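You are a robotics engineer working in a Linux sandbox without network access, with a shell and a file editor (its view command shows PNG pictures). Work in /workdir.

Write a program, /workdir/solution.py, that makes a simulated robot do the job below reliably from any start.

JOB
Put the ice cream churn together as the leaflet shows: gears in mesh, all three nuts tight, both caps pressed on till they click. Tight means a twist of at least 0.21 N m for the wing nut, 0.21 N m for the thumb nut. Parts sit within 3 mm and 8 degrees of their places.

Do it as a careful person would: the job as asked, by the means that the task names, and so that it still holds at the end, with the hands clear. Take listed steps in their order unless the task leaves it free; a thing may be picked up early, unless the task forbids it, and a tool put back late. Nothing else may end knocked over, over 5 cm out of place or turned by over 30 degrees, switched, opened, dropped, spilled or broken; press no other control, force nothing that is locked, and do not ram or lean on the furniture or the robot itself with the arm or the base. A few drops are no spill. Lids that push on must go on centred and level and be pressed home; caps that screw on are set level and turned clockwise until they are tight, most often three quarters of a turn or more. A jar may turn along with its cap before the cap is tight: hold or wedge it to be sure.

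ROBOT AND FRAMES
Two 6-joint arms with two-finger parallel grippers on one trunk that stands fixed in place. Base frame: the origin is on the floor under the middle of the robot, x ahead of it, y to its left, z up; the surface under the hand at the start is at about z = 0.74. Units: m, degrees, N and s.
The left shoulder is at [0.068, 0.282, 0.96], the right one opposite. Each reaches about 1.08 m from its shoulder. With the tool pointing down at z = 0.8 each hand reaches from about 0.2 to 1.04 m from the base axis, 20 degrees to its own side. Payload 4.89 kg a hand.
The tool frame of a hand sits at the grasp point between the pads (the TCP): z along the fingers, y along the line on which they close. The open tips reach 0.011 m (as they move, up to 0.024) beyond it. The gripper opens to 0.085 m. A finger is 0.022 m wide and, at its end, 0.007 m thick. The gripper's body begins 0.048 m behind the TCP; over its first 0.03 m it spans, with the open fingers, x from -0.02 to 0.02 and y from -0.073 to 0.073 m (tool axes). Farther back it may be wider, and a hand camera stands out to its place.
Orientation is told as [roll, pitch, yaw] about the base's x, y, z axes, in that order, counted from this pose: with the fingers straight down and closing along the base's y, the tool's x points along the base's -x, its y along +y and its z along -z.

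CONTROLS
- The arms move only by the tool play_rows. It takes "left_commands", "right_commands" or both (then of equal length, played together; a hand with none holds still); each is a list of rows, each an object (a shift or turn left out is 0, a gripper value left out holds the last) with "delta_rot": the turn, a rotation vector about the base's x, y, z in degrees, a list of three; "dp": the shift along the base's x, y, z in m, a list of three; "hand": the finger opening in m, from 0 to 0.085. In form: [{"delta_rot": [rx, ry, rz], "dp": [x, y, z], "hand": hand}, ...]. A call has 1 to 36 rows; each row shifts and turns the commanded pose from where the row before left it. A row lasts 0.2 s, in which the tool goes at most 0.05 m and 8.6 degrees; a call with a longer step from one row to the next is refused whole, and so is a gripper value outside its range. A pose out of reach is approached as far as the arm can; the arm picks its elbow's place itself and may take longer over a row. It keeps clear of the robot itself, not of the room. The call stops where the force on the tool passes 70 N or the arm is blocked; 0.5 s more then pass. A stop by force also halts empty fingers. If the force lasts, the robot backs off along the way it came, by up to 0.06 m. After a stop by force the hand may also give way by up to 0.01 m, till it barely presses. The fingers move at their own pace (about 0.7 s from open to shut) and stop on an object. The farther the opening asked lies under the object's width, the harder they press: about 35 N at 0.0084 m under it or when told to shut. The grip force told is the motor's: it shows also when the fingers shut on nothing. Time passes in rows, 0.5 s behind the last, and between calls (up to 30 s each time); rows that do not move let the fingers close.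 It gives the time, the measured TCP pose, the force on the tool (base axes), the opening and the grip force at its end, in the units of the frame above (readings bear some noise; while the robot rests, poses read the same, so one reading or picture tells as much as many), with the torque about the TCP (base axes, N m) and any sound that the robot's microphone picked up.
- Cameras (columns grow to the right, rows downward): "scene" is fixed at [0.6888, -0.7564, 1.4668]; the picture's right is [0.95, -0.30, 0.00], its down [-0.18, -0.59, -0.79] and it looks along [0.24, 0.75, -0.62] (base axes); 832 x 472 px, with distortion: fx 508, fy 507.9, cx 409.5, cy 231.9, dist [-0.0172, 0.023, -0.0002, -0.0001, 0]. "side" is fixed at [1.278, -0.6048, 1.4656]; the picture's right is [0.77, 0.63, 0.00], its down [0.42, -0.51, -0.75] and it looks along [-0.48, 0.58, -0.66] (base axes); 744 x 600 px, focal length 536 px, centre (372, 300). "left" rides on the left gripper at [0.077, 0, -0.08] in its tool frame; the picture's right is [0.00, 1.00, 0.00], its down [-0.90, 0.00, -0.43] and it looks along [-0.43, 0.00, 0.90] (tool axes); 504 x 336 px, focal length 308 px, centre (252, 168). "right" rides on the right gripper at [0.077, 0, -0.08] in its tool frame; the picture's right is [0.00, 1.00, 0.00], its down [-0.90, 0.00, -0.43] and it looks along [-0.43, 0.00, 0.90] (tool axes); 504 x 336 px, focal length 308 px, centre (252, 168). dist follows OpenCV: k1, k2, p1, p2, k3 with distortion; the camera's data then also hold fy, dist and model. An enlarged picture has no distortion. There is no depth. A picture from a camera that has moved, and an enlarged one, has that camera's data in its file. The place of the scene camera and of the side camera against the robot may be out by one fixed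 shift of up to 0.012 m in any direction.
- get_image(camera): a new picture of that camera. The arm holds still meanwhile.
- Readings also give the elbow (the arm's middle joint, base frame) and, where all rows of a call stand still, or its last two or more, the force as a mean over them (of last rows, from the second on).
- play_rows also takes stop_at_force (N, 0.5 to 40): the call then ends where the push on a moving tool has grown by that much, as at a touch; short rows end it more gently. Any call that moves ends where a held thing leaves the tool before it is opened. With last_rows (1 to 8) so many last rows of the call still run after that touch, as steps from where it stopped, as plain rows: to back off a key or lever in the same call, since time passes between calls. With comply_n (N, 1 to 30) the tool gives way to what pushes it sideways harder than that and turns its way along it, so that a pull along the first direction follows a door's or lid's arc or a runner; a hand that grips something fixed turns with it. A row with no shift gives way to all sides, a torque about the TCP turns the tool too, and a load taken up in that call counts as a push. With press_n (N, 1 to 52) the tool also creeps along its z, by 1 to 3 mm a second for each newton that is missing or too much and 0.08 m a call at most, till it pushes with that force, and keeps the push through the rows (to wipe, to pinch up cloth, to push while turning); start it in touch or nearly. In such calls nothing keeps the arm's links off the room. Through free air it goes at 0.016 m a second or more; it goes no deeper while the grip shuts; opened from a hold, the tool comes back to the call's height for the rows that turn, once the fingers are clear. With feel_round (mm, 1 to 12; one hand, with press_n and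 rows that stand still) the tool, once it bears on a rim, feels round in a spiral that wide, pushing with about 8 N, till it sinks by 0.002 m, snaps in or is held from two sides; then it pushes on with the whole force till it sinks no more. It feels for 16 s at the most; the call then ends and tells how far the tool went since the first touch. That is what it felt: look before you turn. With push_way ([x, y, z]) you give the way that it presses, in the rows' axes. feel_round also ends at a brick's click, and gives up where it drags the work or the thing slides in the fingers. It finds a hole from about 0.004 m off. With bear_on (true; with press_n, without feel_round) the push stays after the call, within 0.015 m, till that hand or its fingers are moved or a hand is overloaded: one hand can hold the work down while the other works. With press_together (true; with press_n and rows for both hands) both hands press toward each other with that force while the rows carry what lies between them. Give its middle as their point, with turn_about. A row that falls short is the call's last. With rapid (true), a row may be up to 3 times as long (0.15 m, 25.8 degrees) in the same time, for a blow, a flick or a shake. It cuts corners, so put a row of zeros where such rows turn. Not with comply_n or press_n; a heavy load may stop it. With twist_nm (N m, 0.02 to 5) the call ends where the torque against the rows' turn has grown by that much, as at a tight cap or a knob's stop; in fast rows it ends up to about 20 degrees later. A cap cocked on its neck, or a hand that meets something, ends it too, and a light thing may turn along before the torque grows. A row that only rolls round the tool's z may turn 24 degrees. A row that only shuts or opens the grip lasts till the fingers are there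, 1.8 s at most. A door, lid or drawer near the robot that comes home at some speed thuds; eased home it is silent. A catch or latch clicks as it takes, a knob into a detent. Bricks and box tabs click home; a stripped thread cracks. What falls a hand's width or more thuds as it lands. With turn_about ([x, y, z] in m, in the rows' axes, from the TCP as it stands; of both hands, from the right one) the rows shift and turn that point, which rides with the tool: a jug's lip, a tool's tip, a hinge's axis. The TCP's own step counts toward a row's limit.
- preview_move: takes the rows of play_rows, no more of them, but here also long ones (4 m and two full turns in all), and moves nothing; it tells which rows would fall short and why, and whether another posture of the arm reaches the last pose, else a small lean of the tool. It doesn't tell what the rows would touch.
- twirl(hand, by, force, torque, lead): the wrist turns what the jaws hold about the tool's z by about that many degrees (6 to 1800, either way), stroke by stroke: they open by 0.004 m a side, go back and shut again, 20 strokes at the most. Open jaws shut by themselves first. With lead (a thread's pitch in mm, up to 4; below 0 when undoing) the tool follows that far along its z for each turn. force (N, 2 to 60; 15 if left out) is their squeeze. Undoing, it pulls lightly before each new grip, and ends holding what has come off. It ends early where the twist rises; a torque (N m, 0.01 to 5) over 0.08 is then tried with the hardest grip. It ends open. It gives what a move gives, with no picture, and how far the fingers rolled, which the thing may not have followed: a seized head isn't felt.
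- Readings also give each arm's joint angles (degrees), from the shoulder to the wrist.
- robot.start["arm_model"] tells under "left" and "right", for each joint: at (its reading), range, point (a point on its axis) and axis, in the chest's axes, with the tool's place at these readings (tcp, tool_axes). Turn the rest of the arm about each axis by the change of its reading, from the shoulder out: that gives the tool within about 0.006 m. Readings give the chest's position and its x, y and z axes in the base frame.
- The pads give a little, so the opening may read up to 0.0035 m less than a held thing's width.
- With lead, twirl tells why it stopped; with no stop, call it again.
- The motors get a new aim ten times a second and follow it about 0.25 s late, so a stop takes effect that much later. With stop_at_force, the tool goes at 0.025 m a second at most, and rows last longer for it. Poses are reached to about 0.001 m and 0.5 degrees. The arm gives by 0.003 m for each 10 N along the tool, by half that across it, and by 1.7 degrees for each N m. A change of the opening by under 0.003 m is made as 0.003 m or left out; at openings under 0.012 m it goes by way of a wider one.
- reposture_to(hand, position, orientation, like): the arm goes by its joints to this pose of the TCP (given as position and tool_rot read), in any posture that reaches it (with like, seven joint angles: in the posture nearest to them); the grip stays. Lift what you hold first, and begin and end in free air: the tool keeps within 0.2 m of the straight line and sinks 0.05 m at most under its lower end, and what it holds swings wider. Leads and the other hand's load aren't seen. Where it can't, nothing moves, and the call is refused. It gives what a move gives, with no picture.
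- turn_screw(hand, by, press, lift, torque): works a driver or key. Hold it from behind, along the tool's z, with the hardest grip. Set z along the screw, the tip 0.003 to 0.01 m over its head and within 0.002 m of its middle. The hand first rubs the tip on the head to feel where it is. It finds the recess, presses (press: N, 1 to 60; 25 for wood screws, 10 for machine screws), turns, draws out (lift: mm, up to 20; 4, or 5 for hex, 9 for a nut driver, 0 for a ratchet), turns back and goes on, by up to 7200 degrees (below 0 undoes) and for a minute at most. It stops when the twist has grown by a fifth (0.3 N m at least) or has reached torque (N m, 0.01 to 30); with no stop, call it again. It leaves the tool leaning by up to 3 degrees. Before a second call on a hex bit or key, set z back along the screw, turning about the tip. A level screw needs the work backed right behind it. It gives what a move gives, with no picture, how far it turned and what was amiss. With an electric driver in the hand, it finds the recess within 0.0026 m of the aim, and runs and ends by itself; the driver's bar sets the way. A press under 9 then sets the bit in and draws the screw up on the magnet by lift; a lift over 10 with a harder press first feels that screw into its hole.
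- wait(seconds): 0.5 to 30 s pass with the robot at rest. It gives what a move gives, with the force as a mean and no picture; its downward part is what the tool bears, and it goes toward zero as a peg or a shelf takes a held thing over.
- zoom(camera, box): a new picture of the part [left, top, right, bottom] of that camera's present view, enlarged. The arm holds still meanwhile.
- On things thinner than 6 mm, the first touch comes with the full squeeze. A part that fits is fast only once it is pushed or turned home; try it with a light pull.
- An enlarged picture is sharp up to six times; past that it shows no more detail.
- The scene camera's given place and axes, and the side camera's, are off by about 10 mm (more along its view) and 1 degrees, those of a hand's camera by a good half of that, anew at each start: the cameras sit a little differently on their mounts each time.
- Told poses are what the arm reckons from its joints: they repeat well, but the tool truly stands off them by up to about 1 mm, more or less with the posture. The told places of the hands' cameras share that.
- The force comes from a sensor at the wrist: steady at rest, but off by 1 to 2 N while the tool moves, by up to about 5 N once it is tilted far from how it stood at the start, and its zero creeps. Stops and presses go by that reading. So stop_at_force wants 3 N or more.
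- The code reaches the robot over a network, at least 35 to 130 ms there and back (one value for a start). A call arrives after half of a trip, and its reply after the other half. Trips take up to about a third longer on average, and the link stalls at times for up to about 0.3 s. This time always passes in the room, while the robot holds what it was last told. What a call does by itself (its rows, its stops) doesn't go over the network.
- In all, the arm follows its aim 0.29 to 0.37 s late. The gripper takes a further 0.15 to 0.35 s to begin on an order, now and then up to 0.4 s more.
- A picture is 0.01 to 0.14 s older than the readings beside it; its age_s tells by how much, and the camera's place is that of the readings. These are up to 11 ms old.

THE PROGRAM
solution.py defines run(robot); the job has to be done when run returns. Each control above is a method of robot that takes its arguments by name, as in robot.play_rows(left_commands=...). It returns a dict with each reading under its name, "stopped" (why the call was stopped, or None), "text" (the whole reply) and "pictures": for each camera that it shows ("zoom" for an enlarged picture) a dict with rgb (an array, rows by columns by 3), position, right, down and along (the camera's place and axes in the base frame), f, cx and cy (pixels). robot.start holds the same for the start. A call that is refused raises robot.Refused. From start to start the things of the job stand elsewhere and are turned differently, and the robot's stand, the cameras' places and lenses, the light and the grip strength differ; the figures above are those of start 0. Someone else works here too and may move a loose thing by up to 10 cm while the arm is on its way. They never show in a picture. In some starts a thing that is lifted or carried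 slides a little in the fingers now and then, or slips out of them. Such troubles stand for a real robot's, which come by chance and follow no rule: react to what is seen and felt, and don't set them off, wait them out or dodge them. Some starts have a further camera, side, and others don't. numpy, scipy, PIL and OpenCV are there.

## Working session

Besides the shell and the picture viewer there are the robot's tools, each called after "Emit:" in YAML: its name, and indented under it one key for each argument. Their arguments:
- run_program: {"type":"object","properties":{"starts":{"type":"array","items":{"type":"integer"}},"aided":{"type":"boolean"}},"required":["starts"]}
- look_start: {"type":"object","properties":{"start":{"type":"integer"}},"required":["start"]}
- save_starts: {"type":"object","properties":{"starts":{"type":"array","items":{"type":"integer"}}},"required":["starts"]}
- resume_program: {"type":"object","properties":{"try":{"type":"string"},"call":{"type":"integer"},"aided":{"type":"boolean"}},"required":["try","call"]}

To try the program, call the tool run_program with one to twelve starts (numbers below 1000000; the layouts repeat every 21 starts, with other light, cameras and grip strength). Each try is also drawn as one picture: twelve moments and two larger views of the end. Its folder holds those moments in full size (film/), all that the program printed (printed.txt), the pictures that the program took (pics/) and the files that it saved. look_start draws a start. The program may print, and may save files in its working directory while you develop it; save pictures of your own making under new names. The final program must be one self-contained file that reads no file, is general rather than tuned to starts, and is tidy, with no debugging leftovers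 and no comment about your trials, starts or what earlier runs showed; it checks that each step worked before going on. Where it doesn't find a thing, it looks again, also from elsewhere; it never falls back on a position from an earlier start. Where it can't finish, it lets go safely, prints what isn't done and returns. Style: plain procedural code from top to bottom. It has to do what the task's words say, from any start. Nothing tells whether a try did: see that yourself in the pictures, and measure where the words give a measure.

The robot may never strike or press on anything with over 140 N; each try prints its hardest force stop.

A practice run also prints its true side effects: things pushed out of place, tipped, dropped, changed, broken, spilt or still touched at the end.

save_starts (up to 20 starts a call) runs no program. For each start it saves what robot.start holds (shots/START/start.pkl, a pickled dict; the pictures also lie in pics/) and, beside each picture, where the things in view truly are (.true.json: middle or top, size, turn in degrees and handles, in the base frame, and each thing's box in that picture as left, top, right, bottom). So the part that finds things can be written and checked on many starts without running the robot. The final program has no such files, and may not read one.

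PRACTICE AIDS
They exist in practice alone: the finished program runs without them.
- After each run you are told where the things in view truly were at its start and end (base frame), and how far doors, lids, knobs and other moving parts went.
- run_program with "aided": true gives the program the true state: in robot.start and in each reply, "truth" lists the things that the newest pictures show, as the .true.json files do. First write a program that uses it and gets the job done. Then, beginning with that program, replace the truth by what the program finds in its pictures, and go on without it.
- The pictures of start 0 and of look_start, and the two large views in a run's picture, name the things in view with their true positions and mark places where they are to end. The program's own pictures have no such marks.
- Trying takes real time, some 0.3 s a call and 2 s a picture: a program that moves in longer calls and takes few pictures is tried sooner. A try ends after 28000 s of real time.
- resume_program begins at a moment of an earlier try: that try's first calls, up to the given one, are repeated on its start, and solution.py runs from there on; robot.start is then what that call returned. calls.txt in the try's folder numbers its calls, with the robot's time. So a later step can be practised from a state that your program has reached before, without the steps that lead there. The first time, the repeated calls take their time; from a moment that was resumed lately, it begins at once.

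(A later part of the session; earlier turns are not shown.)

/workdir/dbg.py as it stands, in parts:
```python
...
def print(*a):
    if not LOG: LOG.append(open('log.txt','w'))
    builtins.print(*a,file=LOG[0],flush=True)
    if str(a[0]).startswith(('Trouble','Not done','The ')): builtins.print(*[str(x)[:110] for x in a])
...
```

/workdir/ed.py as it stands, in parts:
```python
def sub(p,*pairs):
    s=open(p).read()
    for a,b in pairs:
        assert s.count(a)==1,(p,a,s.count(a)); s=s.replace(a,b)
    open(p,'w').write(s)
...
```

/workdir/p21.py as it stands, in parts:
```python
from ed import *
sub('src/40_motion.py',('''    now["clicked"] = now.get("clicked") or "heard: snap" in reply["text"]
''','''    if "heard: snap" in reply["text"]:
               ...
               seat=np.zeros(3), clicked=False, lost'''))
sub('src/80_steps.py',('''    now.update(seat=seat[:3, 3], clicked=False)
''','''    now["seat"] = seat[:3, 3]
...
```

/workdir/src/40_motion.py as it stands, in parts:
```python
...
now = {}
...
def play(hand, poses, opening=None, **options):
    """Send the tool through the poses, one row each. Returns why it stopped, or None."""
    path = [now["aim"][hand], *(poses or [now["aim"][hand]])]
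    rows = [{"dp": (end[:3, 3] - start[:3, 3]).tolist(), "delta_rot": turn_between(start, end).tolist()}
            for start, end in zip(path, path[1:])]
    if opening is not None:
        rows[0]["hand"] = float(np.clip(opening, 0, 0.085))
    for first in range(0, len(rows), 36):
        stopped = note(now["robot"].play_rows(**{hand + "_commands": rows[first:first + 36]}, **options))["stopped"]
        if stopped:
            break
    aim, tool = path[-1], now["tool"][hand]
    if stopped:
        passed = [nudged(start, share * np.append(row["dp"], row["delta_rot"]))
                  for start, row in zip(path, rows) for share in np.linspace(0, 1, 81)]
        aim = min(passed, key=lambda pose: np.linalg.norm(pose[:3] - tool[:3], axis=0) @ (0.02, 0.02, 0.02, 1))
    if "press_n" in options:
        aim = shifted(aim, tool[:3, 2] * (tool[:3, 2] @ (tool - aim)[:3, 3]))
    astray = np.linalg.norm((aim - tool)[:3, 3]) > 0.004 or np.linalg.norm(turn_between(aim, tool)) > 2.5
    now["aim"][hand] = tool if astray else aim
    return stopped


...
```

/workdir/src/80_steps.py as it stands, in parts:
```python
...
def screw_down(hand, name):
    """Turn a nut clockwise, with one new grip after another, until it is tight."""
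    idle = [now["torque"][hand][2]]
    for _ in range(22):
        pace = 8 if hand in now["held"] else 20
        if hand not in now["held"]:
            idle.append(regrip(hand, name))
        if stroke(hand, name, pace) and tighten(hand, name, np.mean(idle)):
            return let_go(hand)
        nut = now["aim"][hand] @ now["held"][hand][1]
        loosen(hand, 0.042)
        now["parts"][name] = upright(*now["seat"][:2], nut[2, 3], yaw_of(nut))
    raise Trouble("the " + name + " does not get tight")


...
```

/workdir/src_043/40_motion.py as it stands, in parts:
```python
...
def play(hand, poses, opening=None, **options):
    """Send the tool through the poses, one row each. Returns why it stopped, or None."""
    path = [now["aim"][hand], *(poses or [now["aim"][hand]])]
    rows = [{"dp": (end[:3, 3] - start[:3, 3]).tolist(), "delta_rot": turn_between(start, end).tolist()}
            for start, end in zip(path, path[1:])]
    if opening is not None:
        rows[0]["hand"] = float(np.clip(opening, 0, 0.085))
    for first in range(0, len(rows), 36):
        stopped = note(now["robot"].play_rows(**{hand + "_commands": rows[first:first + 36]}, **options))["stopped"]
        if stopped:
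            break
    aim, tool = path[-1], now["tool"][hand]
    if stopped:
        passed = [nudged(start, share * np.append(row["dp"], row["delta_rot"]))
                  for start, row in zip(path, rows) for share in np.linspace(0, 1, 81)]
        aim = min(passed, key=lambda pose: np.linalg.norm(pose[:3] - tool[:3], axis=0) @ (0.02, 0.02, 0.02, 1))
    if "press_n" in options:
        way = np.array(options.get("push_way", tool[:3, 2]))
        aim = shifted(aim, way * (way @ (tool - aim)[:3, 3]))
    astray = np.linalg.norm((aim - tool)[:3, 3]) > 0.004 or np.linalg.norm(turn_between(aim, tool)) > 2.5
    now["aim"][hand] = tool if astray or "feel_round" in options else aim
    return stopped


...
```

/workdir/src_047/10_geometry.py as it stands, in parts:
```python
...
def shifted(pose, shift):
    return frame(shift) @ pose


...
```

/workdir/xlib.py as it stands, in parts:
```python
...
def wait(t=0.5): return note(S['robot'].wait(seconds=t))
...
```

View /workdir/runs/047_start55/film.png

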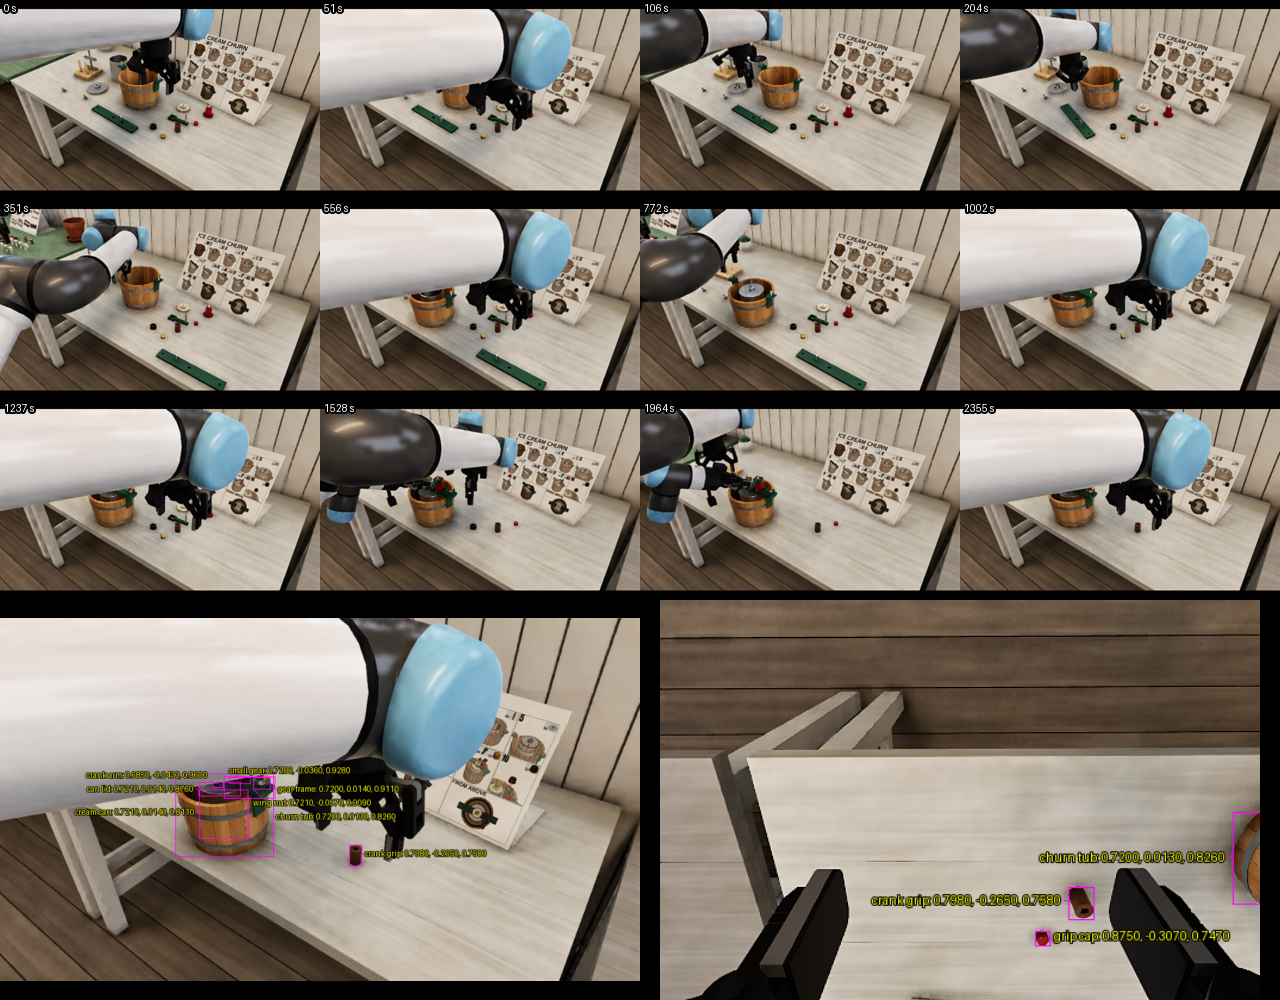

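```bash
cd /workdir && awk '$2>1490 && $2<1700' runs/047_start55/calls.txt | awk '{printf "%s:%s:%s ", $1,$2,substr($4,1,4)}'; echo; ls runs/047_start55/pics | sed -n '1,6p;420,520p' | tr '\n' ' '; cat runs/047_start55/pics/$(ls runs/047_start55/pics | grep json | tail -1)
```

```text
861:1490.4:play 862:1491.7:play 863:1495.3:play 864:1498.0:play 865:1499.5:play 866:1500.7:play 867:1501.8:play 868:1505.2:play 869:1505.2:zoom 870:1508.5:play 871:1508.6:zoom 872:1511.9:play 873:1512.0:zoom 874:1516.6:play 875:1516.6:zoom 876:1520.4:play 877:1520.5:zoom 878:1524.5:play 879:1524.5:zoom 880:1528.1:play 881:1528.1:zoom 882:1533.5:play 883:1533.5:zoom 884:1539.1:play 885:1540.6:play 886:1542.0:play 887:1542.1:zoom 888:1543.2:play 889:1544.9:play 890:1545.8:play 891:1546.7:play 892:1547.5:play 893:1548.8:play 894:1548.8:zoom 895:1550.2:play 896:1553.6:play 897:1553.7:zoom 898:1554.8:play 899:1556.0:play 900:1560.3:play 901:1561.5:play 902:1565.4:play 903:1566.3:play 904:1567.2:play 905:1568.8:play 906:1570.5:play 907:1576.0:play 908:1576.1:get_ 909:1578.0:play 910:1578.0:get_ 911:1579.5:play 912:1579.7:get_ 913:1581.9:play 914:1581.9:get_ 915:1583.4:play 916:1583.5:get_ 917:1585.0:play 918:1585.0:get_ 919:1588.6:play 920:1588.6:get_ 921:1592.5:play 922:1592.6:get_ 923:1596.3:play 924:1596.4:get_ 925:1627.8:play 926:1627.9:zoom 927:1632.0:play 928:1632.0:zoom 929:1639.9:play 930:1640.0:zoom 931:1645.9:play 932:1646.0:zoom 933:1648.0:play 934:1648.0:zoom 935:1654.9:play 936:1655.0:zoom 937:1665.9:play 938:1665.9:zoom 939:1669.2:play 940:1669.2:zoom 941:1670.9:play 942:1671.0:zoom 943:1676.1:play 944:1676.2:zoom 945:1683.8:play 946:1683.9:zoom 947:1686.7:play 948:1686.8:zoom 949:1693.1:play 950:1693.2:get_ 951:1695.0:play 952:1695.1:get_ 953:1696.7:play 954:1696.8:get_ 955:1698.0:play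 956:1698.1:get_ 957:1699.6:play 958:1699.6:get_ 
000_left.json 000_left.png 000_right.json 000_right.png 000_scene.json 000_scene.png 273_right.png 275_right.json 275_right.png 277_right.json 277_right.png 279_right.json 279_right.png 281_right.json 281_right.png 285_left.json 285_left.png 287_left.json 287_left.png 289_left.json 289_left.png 292_zoom.json 292_zoom.png 294_zoom.json 294_zoom.png 296_zoom.json 296_zoom.png 298_zoom.json 298_zoom.png 300_zoom.json 300_zoom.png 302_zoom.json 302_zoom.png 304_zoom.json 304_zoom.png 306_zoom.json 306_zoom.png 308_zoom.json 308_zoom.png 311_zoom.json 311_zoom.png 313_zoom.json 313_zoom.png 315_zoom.json 315_zoom.png 317_zoom.json 317_zoom.png 319_zoom.json 319_zoom.png 323_zoom.json 323_zoom.png 328_zoom.json 328_zoom.png 330_zoom.json 330_zoom.png 333_zoom.json 333_zoom.png 341_zoom.json 341_zoom.png 343_zoom.json 343_zoom.png 345_zoom.json 345_zoom.png 347_zoom.json 347_zoom.png 349_zoom.json 349_zoom.png 352_zoom.json 352_zoom.png 354_zoom.json 354_zoom.png 356_zoom.json 356_zoom.png 360_zoom.json 360_zoom.png 367_zoom.json 367_zoom.png 378_zoom.json 378_zoom.png 380_zoom.json 380_zoom.png 382_zoom.json 382_zoom.png 384_zoom.json 384_zoom.png 386_zoom.json 386_zoom.png 388_zoom.json 388_zoom.png 390_zoom.json 390_zoom.png 393_zoom.json 393_zoom.png 397_zoom.json 397_zoom.png 402_zoom.json 402_zoom.png 412_zoom.json 412_zoom.png 414_zoom.json 414_zoom.png 417_zoom.json 417_zoom.png 419_zoom.json 419_zoom.png 421_zoom.json 421_zoom.png {"position": [0.6732, 0.1846, 1.0335], "right": [0.7971, -0.6038, -0.001], "down": [-0.4802, -0.6349, 0.6053], "along": [-0.3661, -0.482, -0.796], "f": 1400.6, "cx": 224.8, "cy": 467.7, "age_s": 0.027}
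```

```bash
cd /workdir && ls runs/047_start55/pics | grep png | sort -n | awk -F_ '$1>=835 && $1<=940' | tr '\n' ' '; ls runs/047_start55/pics | grep png | sort -n | tail -3; awk '$1>=820 && $1<=861' runs/047_start55/calls.txt | awk '{printf "%s:%s:%s ", $1,$2,substr($4,1,4)}'; cat mont.py | head -30
```

```text
846_zoom.png 848_zoom.png 850_zoom.png 852_zoom.png 854_zoom.png 856_zoom.png 858_zoom.png 860_zoom.png 864_zoom.png 871_zoom.png 874_zoom.png 889_zoom.png 892_zoom.png 894_zoom.png 896_zoom.png 898_zoom.png 900_zoom.png 902_zoom.png 904_zoom.png 908_zoom.png 913_zoom.png 916_zoom.png 927_zoom.png 929_zoom.png 931_zoom.png 933_zoom.png 935_zoom.png 937_zoom.png 940_zoom.png 1250_zoom.png
1252_zoom.png
1254_zoom.png
820:1429.4:play 821:1430.3:play 822:1431.4:play 823:1432.8:play 824:1433.7:play 825:1434.7:play 826:1435.6:play 827:1436.5:play 828:1437.7:play 829:1440.4:play 830:1442.5:play 831:1445.6:play 832:1445.6:zoom 833:1449.1:play 834:1449.2:zoom 835:1452.7:play 836:1452.8:zoom 837:1454.4:play 838:1454.5:zoom 839:1457.8:play 840:1457.8:zoom 841:1461.1:play 842:1461.2:zoom 843:1464.7:play 844:1464.8:zoom 845:1469.1:play 846:1469.1:zoom 847:1470.9:play 848:1473.0:play 849:1473.9:play 850:1474.0:zoom 851:1475.1:play 852:1476.8:play 853:1477.6:play 854:1479.8:play 855:1479.8:zoom 856:1481.1:play 857:1486.4:play 858:1486.5:zoom 859:1487.3:play 860:1488.2:play 861:1490.4:play import sys, cv2, numpy as np
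out=sys.argv[1]; cols=int(sys.argv[2]); sc=float(sys.argv[3]); fs=sys.argv[4:]
ims=[cv2.imread(f) for f in fs]
ims=[cv2.resize(i,None,fx=sc,fy=sc,interpolation=cv2.INTER_AREA if sc<1 else cv2.INTER_CUBIC) for i in ims]
h=max(i.shape[0] for i in ims); w=max(i.shape[1] for i in ims)
rows=(len(ims)+cols-1)//cols
M=np.zeros((rows*h,cols*w,3),np.uint8)
for k,i in enumerate(ims):
    r,c=divmod(k,cols); M[r*h:r*h+i.shape[0],c*w:c*w+i.shape[1]]=i
    cv2.putText(M,fs[k][-32:],(c*w+3,r*h+12),0,0.4,(0,255,255),1)
cv2.imwrite(out,M)
```

```bash
cd /workdir && P=runs/047_start55/pics; ls $P | grep png | sort -n | awk -F_ '$1>=940 && $1<=1000' | tr '\n' ' '; python3 mont.py v/a.png 4 0.42 $P/{889,892,894,896,898,900,902,904,908,913,916,927}_zoom.png
```

```text
940_zoom.png 942_zoom.png 946_zoom.png 953_zoom.png 956_zoom.png 967_right.png 969_right.png 971_right.png 973_right.png 975_right.png 977_right.png 979_right.png 981_right.png 983_right.png 986_zoom.png 988_zoom.png 990_zoom.png 992_zoom.png 994_zoom.png 996_zoom.png 998_zoom.png 1000_zoom.png 
```

View /workdir/v/a.png

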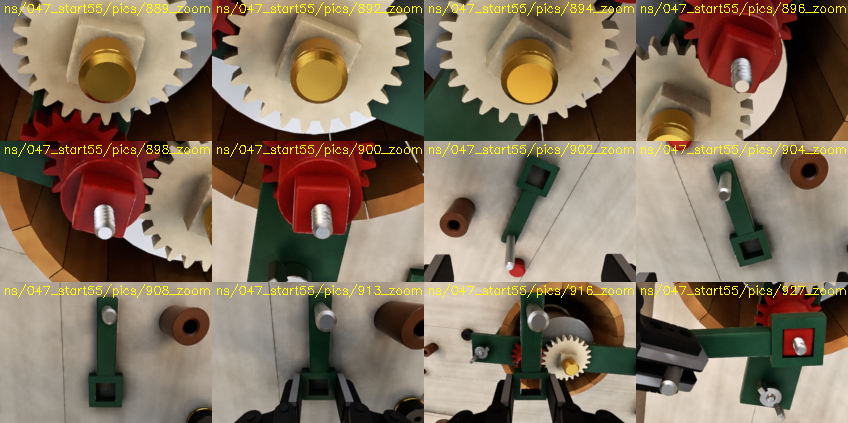

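```bash
cd /workdir && P=runs/047_start55/pics; python3 mont.py v/a.png 4 0.7 $P/{927,929,931,933,935,937,940,942,946,953,956}_zoom.png $P/983_right.png
```

```text
(no output)
```

View /workdir/v/a.png

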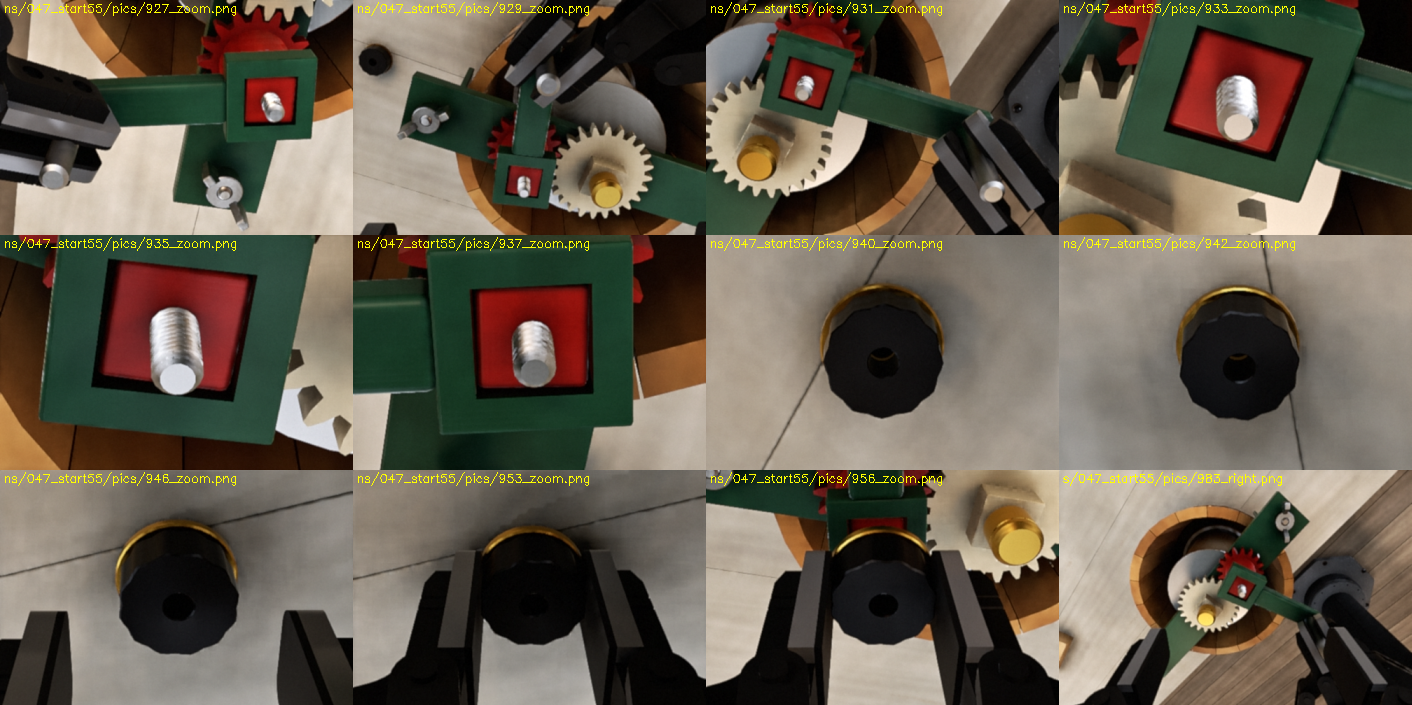

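```bash
cd /workdir; grep -h -A14 "slide thumb nut" runs/046_start4[0-6]/log.txt | grep -v "slide\|settle" | cut -c1-210 | awk '/pecked/{c=4} c&&c--' | head -40; P=runs/047_start55/pics; for n in 937 953 956 967; do cat $P/${n}_*.json; echo; done
```

```text
  pecked thumb nut [-0.  -0.1  0.5] yaw 0.1 lean [ 0.1 -0. ] calls 2
  #792 play_ {'twist_nm': 0.16} r 1438.0 [0.7196, -0.0413, 0.9736] [-0.2, 0.0, -63.7] F [0.5, 0.8, 1.2] T [0.04, 0.29, -0.22] op 0.0268 44.6 the torque grew by the amount asked; the commanded pose is now the me
The thumb nut is tight at 0.34 N m.
  fitted thumb nut [ 50.3   1.1 207.2] yaw 85.9 lean [0. 0.]
  pecked thumb nut [0.3 0.1 0.6] yaw 0.1 lean [-0.2  0.1] calls 4
  #876 play_ {'twist_nm': 0.16} r 1621.1 [0.7217, -0.0373, 0.9735] [0.2, -0.3, -124.0] F [-0.5, 2.3, 0.0] T [-0.18, -0.02, -0.17] op 0.0267 40.0 the torque grew by the amount asked; the commanded pose is now th
The thumb nut is tight at 0.31 N m.
  fitted thumb nut [ 50.8  -0.4 207.3] yaw 110.1 lean [0. 0.]
  pecked thumb nut [0.7 0.4 1. ] yaw -0.2 lean [-0.1 -0. ] calls 2
  #839 play_ {'twist_nm': 0.16} r 1559.8 [0.7201, -0.0425, 0.9747] [-0.2, -0.3, 118.1] F [-0.4, -0.4, 0.8] T [0.24, 0.01, -0.17] op 0.0269 30.7 the torque grew by the amount asked; the commanded pose is now the
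The thumb nut is tight at 0.32 N m.
  fitted thumb nut [ 51.8   1.2 207.9] yaw -72.3 lean [0. 0.]
  pecked thumb nut [ 0.5  0.3 -0.4] yaw -0.3 lean [-0.1 -0.1] calls 4
  #761 play_ {'twist_nm': 0.16} r 1402.0 [0.7283, -0.0333, 0.9732] [0.1, 0.1, -88.9] F [-1.9, 0.5, 0.4] T [0.08, -0.18, -0.16] op 0.0269 22.7 the torque grew by the amount asked; the commanded pose is now the m
The thumb nut is tight at 0.26 N m.
  fitted thumb nut [ 50.5  -0.1 208. ] yaw 19.3 lean [0. 0.]
  pecked thumb nut [ 0.6  0.5 -0.3] yaw -0.1 lean [ 0.  -0.2] calls 2
  #813 play_ {'twist_nm': 0.16} r 1413.1 [0.7213, -0.0372, 0.9739] [0.1, 0.1, -58.8] F [-1.3, 1.1, 0.1] T [0.01, -0.05, -0.23] op 0.0269 35.8 the torque grew by the amount asked; the commanded pose is now the m
The thumb nut is tight at 0.32 N m.
  fitted thumb nut [ 50.3   1.1 208.8] yaw 80.0 lean [0. 0.]
  pecked thumb nut [ 0.5  0.5 -0. ] yaw 0.0 lean [-0.3 -0.2] calls 2
  #780 play_ {'twist_nm': 0.16} r 1384.9 [0.7203, -0.0412, 0.9737] [-0.1, 0.3, -76.7] F [-1.5, 1.2, -0.1] T [0.05, -0.2, -0.17] op 0.0269 38.0 the torque grew by the amount asked; the commanded pose is now the 
The thumb nut is tight at 0.29 N m.
  fitted thumb nut [ 50.8   0.9 206.9] yaw 92.8 lean [0. 0.]
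{"position": [0.7055, 0.0381, 1.1223], "right": [0.985, 0.1727, -0.0025], "down": [0.1567, -0.8873, 0.4338], "along": [0.0727, -0.4277, -0.901], "f": 1850.8, "cx": 186.0, "cy": 228.0, "age_s": 0.02}
{"position": [0.6803, -0.1556, 0.8482], "right": [0.2589, 0.9659, 0.0031], "down": [0.8741, -0.2357, 0.4249], "along": [0.4111, -0.1073, -0.9052], "f": 677.4, "cx": 222.4, "cy": 30.7, "age_s": 0.047}
{"position": [0.6452, -0.0523, 1.0693], "right": [-0.1876, 0.9822, 0.0088], "down": [0.8918, 0.1666, 0.4206], "along": [0.4117, 0.0868, -0.9072], "f": 677.4, "cx": 218.0, "cy": 30.7, "age_s": 0.034}
{"position": [0.5947, -0.1061, 1.1206], "right": [-0.1123, 0.9937, -0.0012], "down": [0.8975, 0.102, 0.429], "along": [0.4264, 0.047, -0.9033], "f": 308.5, "cx": 252.0, "cy": 168.0, "age_s": 0.042}
```

```bash
cd /workdir && cp solution.py final_047.py && cat > solution.py <<'EOF'
import numpy as np
def run(robot):
    s = robot.start
    for k in ('t','stopped','right_position','right_tool_rot','right_contact_force','right_ft_torque','right_opening','right_gripper_force','left_position','left_contact_force','left_opening'):
        print(k, s.get(k))
    print([l for l in s['text'].split('\n') if not l.startswith(('t:','left_','right_','chest'))])
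    seen = {}
    for r in (robot.zoom(camera='right', box=[152, 130, 352, 263]), robot.get_image(camera='left'), robot.get_image(camera='scene')):
        for t in r.get('truth', []):
            seen[t['name']] = t
    for n in ('thumb nut','crank arm','small gear'):
        t = seen.get(n)
        print(n, t and (t['centre'], t['foot_top_z'], t['tilt'], t['yaw']))
    r = robot.wait(seconds=0.5)
    print(r['right_position'], r['right_contact_force'], r['right_opening'])
EOF
```

```text
(no output)
```

Emit:
resume_program:
  try: "047_start55"
  call: 899
  aided: true

```text
start 55: the program ran to its end; ended at 1557 s after 4 calls; force stops 0; side effects: churn crank is still touched; churn knob is still touched; picture: runs/048_start55/film.png
truly, at the start (base frame, m): churn tub middle [0.881, -0.003, 0.826], turned -91.0 degrees; cream can middle [0.973, 0.222, 0.799], turned -100.0 degrees; dasher middle [0.929, 0.402, 0.84], turned -85.0 degrees; scraper slat middle [0.867, 0.422, 0.793], turned -85.0 degrees; scraper slat middle [0.872, 0.372, 0.793], turned -85.0 degrees; can lid middle [0.823, 0.241, 0.752], turned -112.0 degrees; gear frame middle [0.7, 0.0, 0.761], turned -92.0 degrees; large gear middle [0.939, -0.205, 0.749], turned -78.0 degrees; small gear middle [0.961, -0.32, 0.768], turned -82.0 degrees; crank arm middle [0.851, -0.236, 0.768], turned -88.0 degrees; crank grip middle [0.798, -0.265, 0.758], turned -87.0 degrees; wing nut middle [0.729, 0.222, 0.75], turned -99.0 degrees; wing nut middle [0.708, 0.365, 0.75], turned -91.0 degrees; shaft cap middle [0.731, -0.239, 0.747], turned -115.0 degrees; thumb nut middle [0.754, -0.175, 0.748], turned -107.0 degrees; grip cap middle [0.875, -0.307, 0.747], turned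 -91.0 degrees
truly, at the end (base frame, m): churn tub middle [0.72, 0.013, 0.826], turned -89.0 degrees; cream can middle [0.721, 0.014, 0.811], turned -179.0 degrees; dasher middle [0.721, 0.014, 0.842], turned -89.0 degrees; scraper slat middle [0.72, 0.045, 0.815], turned 90.0 degrees; scraper slat middle [0.721, -0.018, 0.815], turned 91.0 degrees; can lid middle [0.721, 0.014, 0.876], turned -126.0 degrees; gear frame middle [0.72, 0.014, 0.911], turned -89.0 degrees; large gear middle [0.72, 0.014, 0.909], turned -89.0 degrees; small gear middle [0.72, -0.037, 0.928], turned -79.0 degrees; crank arm middle [0.69, -0.043, 0.964], turned -167.0 degrees; crank grip middle [0.798, -0.265, 0.758], turned -87.0 degrees; wing nut middle [0.721, -0.097, 0.909], turned -45.0 degrees; wing nut middle [0.719, 0.123, 0.909], turned 150.0 degrees; shaft cap middle [0.721, 0.014, 0.925], turned -114.0 degrees; thumb nut middle [0.72, -0.037, 0.963], turned -82.0 degrees; grip cap middle [0.875, -0.307, 0.747], turned -91.0 degrees
t 1556.0
stopped stopped in row 1 (right hand): the force on the tool changed by as much as was asked; the commanded pose now lies on the row's line, as far along as the tool got
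right_position [0.7201, -0.0369, 0.9807]
right_tool_rot [0.2, 1.0, 10.8]
right_contact_force [1.3, 0.6, -3.6]
right_ft_torque [-0.06, -0.01, -0.02]
right_opening 0.0267
right_gripper_force 25.3
left_position [0.6444, -0.0475, 0.9699]
left_contact_force [1.9, -2.5, 3.9]
left_opening 0.0076
["right joints allow a turn about the tool's z of: [160.0, -180.0]", "stopped in row 1 (right hand): the force on the tool changed by as much as was asked; the commanded pose now lies on the row's line, as far along as the tool got"]
thumb nut ([0.72, -0.037, 0.963], [0.955, 0.97], 1, -82.0)
crank arm ([0.69, -0.043, 0.964], [0.935, 0.992], 0, -167.0)
small gear ([0.72, -0.037, 0.928], [0.9, 0.957], 0, -79.0)
[0.7203, -0.0371, 0.9822] [-0.5, 0.3, -0.4] 0.0267
```

Emit:
resume_program:
  try: "047_start55"
  call: 901
  aided: true

```text
start 55: the program ran to its end; ended at 1563 s after 4 calls; force stops 0; side effects: churn knob on the floor; churn crank is still touched; picture: runs/049_start55/film.png
truly, at the start (base frame, m): churn tub middle [0.881, -0.003, 0.826], turned -91.0 degrees; cream can middle [0.973, 0.222, 0.799], turned -100.0 degrees; dasher middle [0.929, 0.402, 0.84], turned -85.0 degrees; scraper slat middle [0.867, 0.422, 0.793], turned -85.0 degrees; scraper slat middle [0.872, 0.372, 0.793], turned -85.0 degrees; can lid middle [0.823, 0.241, 0.752], turned -112.0 degrees; gear frame middle [0.7, 0.0, 0.761], turned -92.0 degrees; large gear middle [0.939, -0.205, 0.749], turned -78.0 degrees; small gear middle [0.961, -0.32, 0.768], turned -82.0 degrees; crank arm middle [0.851, -0.236, 0.768], turned -88.0 degrees; crank grip middle [0.798, -0.265, 0.758], turned -87.0 degrees; wing nut middle [0.729, 0.222, 0.75], turned -99.0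 degrees; wing nut middle [0.708, 0.365, 0.75], turned -91.0 degrees; shaft cap middle [0.731, -0.239, 0.747], turned -115.0 degrees; thumb nut middle [0.754, -0.175, 0.748], turned -107.0 degrees; grip cap middle [0.875, -0.307, 0.747], turned -91.0 degrees
truly, at the end (base frame, m): churn tub middle [0.72, 0.013, 0.826], turned -89.0 degrees; cream can middle [0.721, 0.014, 0.811], turned -179.0 degrees; can lid middle [0.721, 0.014, 0.876], turned -126.0 degrees; gear frame middle [0.72, 0.014, 0.911], turned -89.0 degrees; large gear middle [0.72, 0.014, 0.909], turned -90.0 degrees; small gear middle [0.72, -0.037, 0.928], turned -77.0 degrees; crank arm middle [0.69, -0.044, 0.964], turned -167.0 degrees; crank grip middle [0.798, -0.265, 0.758], turned -87.0 degrees; wing nut middle [0.721, -0.097, 0.909], turned -45.0 degrees; wing nut middle [0.719, 0.123, 0.909], turned 150.0 degrees; shaft cap middle [0.721, 0.014, 0.925], turned -114.0 degrees; thumb nut middle [-0.728, -0.932, 0.014], turned -156.0 degrees; grip cap middle [0.875, -0.307, 0.747], turned -91.0 degrees
t 1561.5
stopped None
right_position [0.7204, -0.0357, 0.9826]
right_tool_rot [0.4, 1.1, -125.0]
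right_contact_force [-0.3, 0.7, -0.1]
right_ft_torque [-0.13, -0.07, -0.03]
right_opening 0.042
right_gripper_force 0.1
left_position [0.6447, -0.0474, 0.9689]
left_contact_force [3.2, -2.5, 1.5]
left_opening 0.0076
["right joints allow a turn about the tool's z of: [30.0, -320.0]", 'heard: thud, thud']
thumb nut ([0.003, -0.802, 0.043], [0.026, 0.06], 54, 5.0)
crank arm ([0.69, -0.044, 0.964], [0.936, 0.993], 1, -167.0)
small gear ([0.72, -0.037, 0.928], [0.9, 0.957], 0, -77.0)
[0.7204, -0.0357, 0.9826] [-0.7, 0.4, -0.1] 0.042
```

```bash
cd /workdir; cat > solution.py <<'EOF'
import numpy as np
def show(robot, tag, r):
    z = robot.zoom(camera='right', box=[152, 130, 352, 263])
    t = [t for t in z.get('truth', []) if t['name'] == 'thumb nut']
    print(tag, r['right_position'], r['right_tool_rot'], r['right_contact_force'], r['right_ft_torque'], r['right_opening'], (r['stopped'] or '')[-40:], [l for l in r['text'].split('\n') if 'heard' in l], t and (t[0]['centre'], t[0]['foot_top_z'], t[0]['tilt'], t[0]['yaw']))
def run(robot):
    for i in range(6):
        r = robot.play_rows(right_commands=[{'dp': [0, 0, -0.000022], 'delta_rot': [0, 0, -8]}] * 3, twist_nm=0.16)
        show(robot, i, r)
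    r = robot.play_rows(right_commands=[{'hand': 0.042}])
    show(robot, 'open', r)
EOF
```

```text
(no output)
```

Emit:
resume_program:
  try: "047_start55"
  call: 899
  aided: true

```text
start 55: the program ran to its end; ended at 1565 s after 14 calls; force stops 0; side effects: churn crank is still touched; picture: runs/050_start55/film.png
truly, at the start (base frame, m): churn tub middle [0.881, -0.003, 0.826], turned -91.0 degrees; cream can middle [0.973, 0.222, 0.799], turned -100.0 degrees; dasher middle [0.929, 0.402, 0.84], turned -85.0 degrees; scraper slat middle [0.867, 0.422, 0.793], turned -85.0 degrees; scraper slat middle [0.872, 0.372, 0.793], turned -85.0 degrees; can lid middle [0.823, 0.241, 0.752], turned -112.0 degrees; gear frame middle [0.7, 0.0, 0.761], turned -92.0 degrees; large gear middle [0.939, -0.205, 0.749], turned -78.0 degrees; small gear middle [0.961, -0.32, 0.768], turned -82.0 degrees; crank arm middle [0.851, -0.236, 0.768], turned -88.0 degrees; crank grip middle [0.798, -0.265, 0.758], turned -87.0 degrees; wing nut middle [0.729, 0.222, 0.75], turned -99.0 degrees; wing nut middle [0.708, 0.365, 0.75], turned -91.0 degrees; shaft cap middle [0.731, -0.239, 0.747], turned -115.0 degrees; thumb nut middle [0.754, -0.175, 0.748], turned -107.0 degrees; grip cap middle [0.875, -0.307, 0.747], turned -91.0 degrees
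truly, at the end (base frame, m): churn tub middle [0.72, 0.013, 0.826], turned -89.0 degrees; cream can middle [0.721, 0.014, 0.811], turned -179.0 degrees; can lid middle [0.721, 0.014, 0.876], turned -126.0 degrees; gear frame middle [0.72, 0.014, 0.911], turned -89.0 degrees; large gear middle [0.72, 0.014, 0.909], turned -89.0 degrees; small gear middle [0.72, -0.037, 0.928], turned -79.0 degrees; crank arm middle [0.69, -0.043, 0.964], turned -167.0 degrees; crank grip middle [0.798, -0.265, 0.758], turned -87.0 degrees; wing nut middle [0.721, -0.097, 0.909], turned -45.0 degrees; wing nut middle [0.719, 0.123, 0.909], turned 150.0 degrees; shaft cap middle [0.721, 0.014, 0.925], turned -114.0 degrees; thumb nut middle [0.72, -0.037, 0.959], turned 133.0 degrees; grip cap middle [0.875, -0.307, 0.747], turned -91.0 degrees
0 [0.72, -0.0372, 0.9823] [0.2, 1.0, -13.1] [0.1, 0.3, -0.3] [-0.08, 0.02, 0.0] 0.0267  [] ([0.719, -0.037, 0.963], [0.955, 0.97], 1, -106.0)
1 [0.7201, -0.0373, 0.9823] [0.2, 1.0, -37.1] [-0.2, 0.0, 0.2] [-0.03, -0.01, -0.02] 0.0267  [] ([0.72, -0.037, 0.963], [0.955, 0.97], 1, -130.0)
2 [0.72, -0.0373, 0.9819] [0.6, 1.1, -61.3] [-0.3, 0.2, 0.0] [-0.07, -0.05, -0.05] 0.0267  [] ([0.72, -0.037, 0.962], [0.954, 0.97], 1, -154.0)
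3 [0.7202, -0.0372, 0.9827] [0.7, 1.1, -85.1] [-0.2, 0.4, 0.0] [-0.07, -0.05, -0.03] 0.0267  [] ([0.72, -0.036, 0.963], [0.955, 0.971], 1, -178.0)
4 [0.7202, -0.0371, 0.9825] [0.6, 1.1, -109.0] [-0.6, 0.3, -0.3] [-0.09, -0.1, -0.05] 0.0267  [] ([0.721, -0.036, 0.963], [0.955, 0.971], 1, 158.0)
5 [0.7202, -0.037, 0.9823] [0.6, 1.2, -133.3] [-0.3, 0.4, 0.4] [-0.09, -0.05, 0.0] 0.0267  [] ([0.721, -0.036, 0.963], [0.955, 0.97], 1, 134.0)
open [0.7202, -0.037, 0.9823] [0.6, 1.2, -133.3] [-0.4, 0.0, 0.6] [-0.03, -0.07, 0.0] 0.042  [] ([0.72, -0.037, 0.959], [0.952, 0.967], 0, 133.0)
```

```bash
cd /workdir && grep -h "took.*nut" runs/04[346]_*/log.txt | awk '{for(i=1;i<=NF;i++) if($i=="tilt") print $3,$(i+1)}' | sort | uniq -c; grep -h "pecked.*nut" runs/04[346]_*/log.txt | sed 's/.*\[\(.*\)\] yaw.*calls/\1/' | awk '{print $3}' | sort -n | tr '\n' ' '; cat > solution.py <<'EOF'
import numpy as np
def show(robot, tag, r):
    z = robot.zoom(camera='right', box=[152, 130, 352, 263])
    t = [t for t in z.get('truth', []) if t['name'] == 'thumb nut']
    print(tag, r['t'], r['right_position'], r['right_tool_rot'], r['right_contact_force'], r['right_ft_torque'], r['right_opening'], (r['stopped'] or '')[-40:], [l for l in r['text'].split('\n') if not l.startswith(('t:','left','right','chest'))], t and (t[0]['centre'], t[0]['foot_top_z'], t[0]['tilt'], t[0]['yaw']))
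def run(robot):
    show(robot, 'press', robot.play_rows(right_commands=[{'dp': [0, 0, 0]}] * 6, press_n=4, push_way=[0, 0, -1]))
    show(robot, 'still', robot.play_rows(right_commands=[{'dp': [0, 0, 0]}] * 2))
    show(robot, 'press', robot.play_rows(right_commands=[{'dp': [0, 0, 0]}] * 6, press_n=4, push_way=[0, 0, -1]))
    show(robot, 'still', robot.play_rows(right_commands=[{'dp': [0, 0, 0]}] * 2))
    r = robot.play_rows(right_commands=[{'dp': [0, 0.00007, -0.000022], 'delta_rot': [0, 0, -8]}] * 17, twist_nm=0.16)
    show(robot, 'stroke', r)
    r = robot.play_rows(right_commands=[{'hand': 0.042}])
    show(robot, 'open', r)
EOF
```

```text
     26 thumb 0
      1 thumb 1
      1 thumb 16
      1 thumb 8
     52 wing 0
-1.1 -0.7 -0.6 -0.5 -0.4 -0.4 -0.4 -0.4 -0.4 -0.4 -0.3 -0.3 -0.3 -0.3 -0.3 -0.3 -0.2 -0.2 -0.2 -0.2 -0.2 -0.1 -0.1 -0.1 -0.1 -0.1 -0.1 -0. -0. -0. -0. -0. 0. 0. 0.1 0.1 0.1 0.1 0.1 0.1 0.1 0.2 0.2 0.2 0.2 0.2 0.2 0.3 0.3 0.3 0.3 0.3 0.3 0.3 0.4 0.4 0.5 0.5 0.5 0.6 0.6 0.6 0.6 0.6 0.7 0.7 0.7 0.8 0.9 1. 1. 1.3 1.4 1.5 1.7 1.8 2. 2.9 
```

Emit:
resume_program:
  try: "047_start55"
  call: 899
  aided: true

```text
start 55: the program ran to its end; ended at 1568 s after 12 calls; force stops 0; side effects: churn crank is still touched; picture: runs/051_start55/film.png
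truly, at the start (base frame, m): churn tub middle [0.881, -0.003, 0.826], turned -91.0 degrees; cream can middle [0.973, 0.222, 0.799], turned -100.0 degrees; dasher middle [0.929, 0.402, 0.84], turned -85.0 degrees; scraper slat middle [0.867, 0.422, 0.793], turned -85.0 degrees; scraper slat middle [0.872, 0.372, 0.793], turned -85.0 degrees; can lid middle [0.823, 0.241, 0.752], turned -112.0 degrees; gear frame middle [0.7, 0.0, 0.761], turned -92.0 degrees; large gear middle [0.939, -0.205, 0.749], turned -78.0 degrees; small gear middle [0.961, -0.32, 0.768], turned -82.0 degrees; crank arm middle [0.851, -0.236, 0.768], turned -88.0 degrees; crank grip middle [0.798, -0.265, 0.758], turned -87.0 degrees; wing nut middle [0.729, 0.222, 0.75], turned -99.0 degrees; wing nut middle [0.708, 0.365, 0.75], turned -91.0 degrees; shaft cap middle [0.731, -0.239, 0.747], turned -115.0 degrees; thumb nut middle [0.754, -0.175, 0.748], turned -107.0 degrees; grip cap middle [0.875, -0.307, 0.747], turned -91.0 degrees
truly, at the end (base frame, m): churn tub middle [0.72, 0.013, 0.826], turned -89.0 degrees; cream can middle [0.721, 0.014, 0.811], turned -179.0 degrees; can lid middle [0.721, 0.014, 0.876], turned -126.0 degrees; gear frame middle [0.72, 0.014, 0.911], turned -89.0 degrees; large gear middle [0.72, 0.014, 0.909], turned -90.0 degrees; small gear middle [0.72, -0.036, 0.928], turned -79.0 degrees; crank arm middle [0.69, -0.043, 0.964], turned -167.0 degrees; crank grip middle [0.798, -0.265, 0.758], turned -87.0 degrees; wing nut middle [0.721, -0.097, 0.909], turned -45.0 degrees; wing nut middle [0.719, 0.123, 0.909], turned 150.0 degrees; shaft cap middle [0.721, 0.014, 0.925], turned -114.0 degrees; thumb nut middle [0.72, -0.036, 0.959], turned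 143.0 degrees; grip cap middle [0.875, -0.307, 0.747], turned -91.0 degrees
press 1557.9 [0.7205, -0.0369, 0.9791] [0.3, 1.0, 10.8] [0.5, 0.4, 4.5] [-0.12, 0.05, 0.0] 0.0267  [] ([0.72, -0.037, 0.959], [0.952, 0.967], 1, -82.0)
still 1559.0 [0.7205, -0.0369, 0.9791] [0.3, 1.0, 10.8] [0.8, 0.3, 4.7] [-0.1, 0.09, 0.0] 0.0267  [] ([0.72, -0.037, 0.959], [0.952, 0.967], 1, -82.0)
press 1561.0 [0.7203, -0.0371, 0.9791] [0.3, 1.0, 10.8] [0.5, 0.3, 5.2] [-0.07, 0.04, 0.0] 0.0267  [] ([0.72, -0.037, 0.959], [0.952, 0.967], 1, -82.0)
still 1562.1 [0.7203, -0.0371, 0.9791] [0.3, 1.0, 10.8] [1.0, 0.4, 4.7] [-0.08, 0.1, 0.0] 0.0267  [] ([0.72, -0.037, 0.959], [0.952, 0.967], 1, -82.0)
stroke 1566.2 [0.7199, -0.0362, 0.9791] [0.7, 0.9, -124.9] [-1.0, -3.4, 2.4] [-0.1, 0.05, 0.0] 0.0267  [] ([0.72, -0.036, 0.959], [0.952, 0.967], 1, 142.0)
open 1567.9 [0.7199, -0.0363, 0.979] [0.6, 1.0, -124.9] [-0.4, 0.2, 0.4] [-0.07, -0.06, -0.02] 0.042  [] ([0.72, -0.036, 0.959], [0.952, 0.967], 0, 143.0)
```

```bash
cd /workdir && cat > p22.py <<'EOF'
from ed import *
sub('src/40_motion.py',('''        aim = shifted(aim, tool[:3, 2] * (tool[:3, 2] @ (tool - aim)[:3, 3]))
''','''        way = np.array(options.get("push_way", tool[:3, 2]))
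        aim = shifted(aim, way * (way @ (tool - aim)[:3, 3]))
'''))
sub('src/80_steps.py',('''    """Turn a nut clockwise, with one new grip after another, until it is tight."""
''','''    """Press a nut lightly onto its thread and turn it clockwise, with one new grip after another, until it is tight."""
    if hand in now["held"]:
        play(hand, [now["aim"][hand]] * 6, press_n=4, push_way=[0, 0, -1])
'''))
EOF
python3 p22.py
awk '{printf "%s:%s ", $1,substr($4,1,1)} END{print ""}' runs/047_start47/calls.txt | grep -o "[0-9]*:g" | tr '\n' ' '; echo; ls runs/047_start47/pics | grep png | grep -v zoom | sort -n | tr '\n' ' '
```

```text
3:g 5:g 7:g 9:g 11:g 13:g 16:g 18:g 20:g 22:g 24:g 26:g 53:g 55:g 57:g 59:g 61:g 63:g 66:g 68:g 70:g 72:g 74:g 76:g 79:g 81:g 83:g 592:g 594:g 596:g 598:g 600:g 602:g 605:g 607:g 609:g 611:g 613:g 615:g 617:g 619:g 621:g 
000_left.png 000_right.png 000_scene.png 000_side.png 003_left.png 006_left.png 008_left.png 010_left.png 013_left.png 015_left.png 019_right.png 021_right.png 023_right.png 026_right.png 028_right.png 030_right.png 065_left.png 067_left.png 069_left.png 072_left.png 074_left.png 076_left.png 080_right.png 083_right.png 085_right.png 087_right.png 090_right.png 092_right.png 096_left.png 098_left.png 101_left.png 646_left.png 648_left.png 650_left.png 652_left.png 654_left.png 656_left.png 659_right.png 661_right.png 663_right.png 665_right.png 667_right.png 669_right.png 671_right.png 673_right.png 675_right.png 
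```

```bash
cd /workdir && P=runs/047_start47/pics; awk '$1>=570 && $1<=592' runs/047_start47/calls.txt | awk '{printf "%s:%s:%s ", $1,$2,substr($4,1,4)}'; python3 mont.py v/a.png 4 0.55 $(ls $P | grep png | sort -n | awk -F_ '$1>=625 && $1<=650' | tail -8 | sed "s#^#$P/#") $(ls $P | grep png | sort -n | awk -F_ '$1>=671' | head -4 | sed "s#^#$P/#")
```

```text
570:1055.2:play 571:1056.2:play 572:1057.8:play 573:1057.9:zoom 574:1059.3:play 575:1064.2:play 576:1064.3:zoom 577:1066.0:play 578:1067.0:play 579:1068.0:play 580:1069.2:play 581:1070.5:play 582:1071.7:play 583:1072.9:play 584:1074.1:play 585:1078.6:play 586:1080.2:play 587:1083.0:play 588:1084.0:play 589:1085.6:play 590:1087.2:play 591:1089.6:play 592:1089.8:get_ 
```

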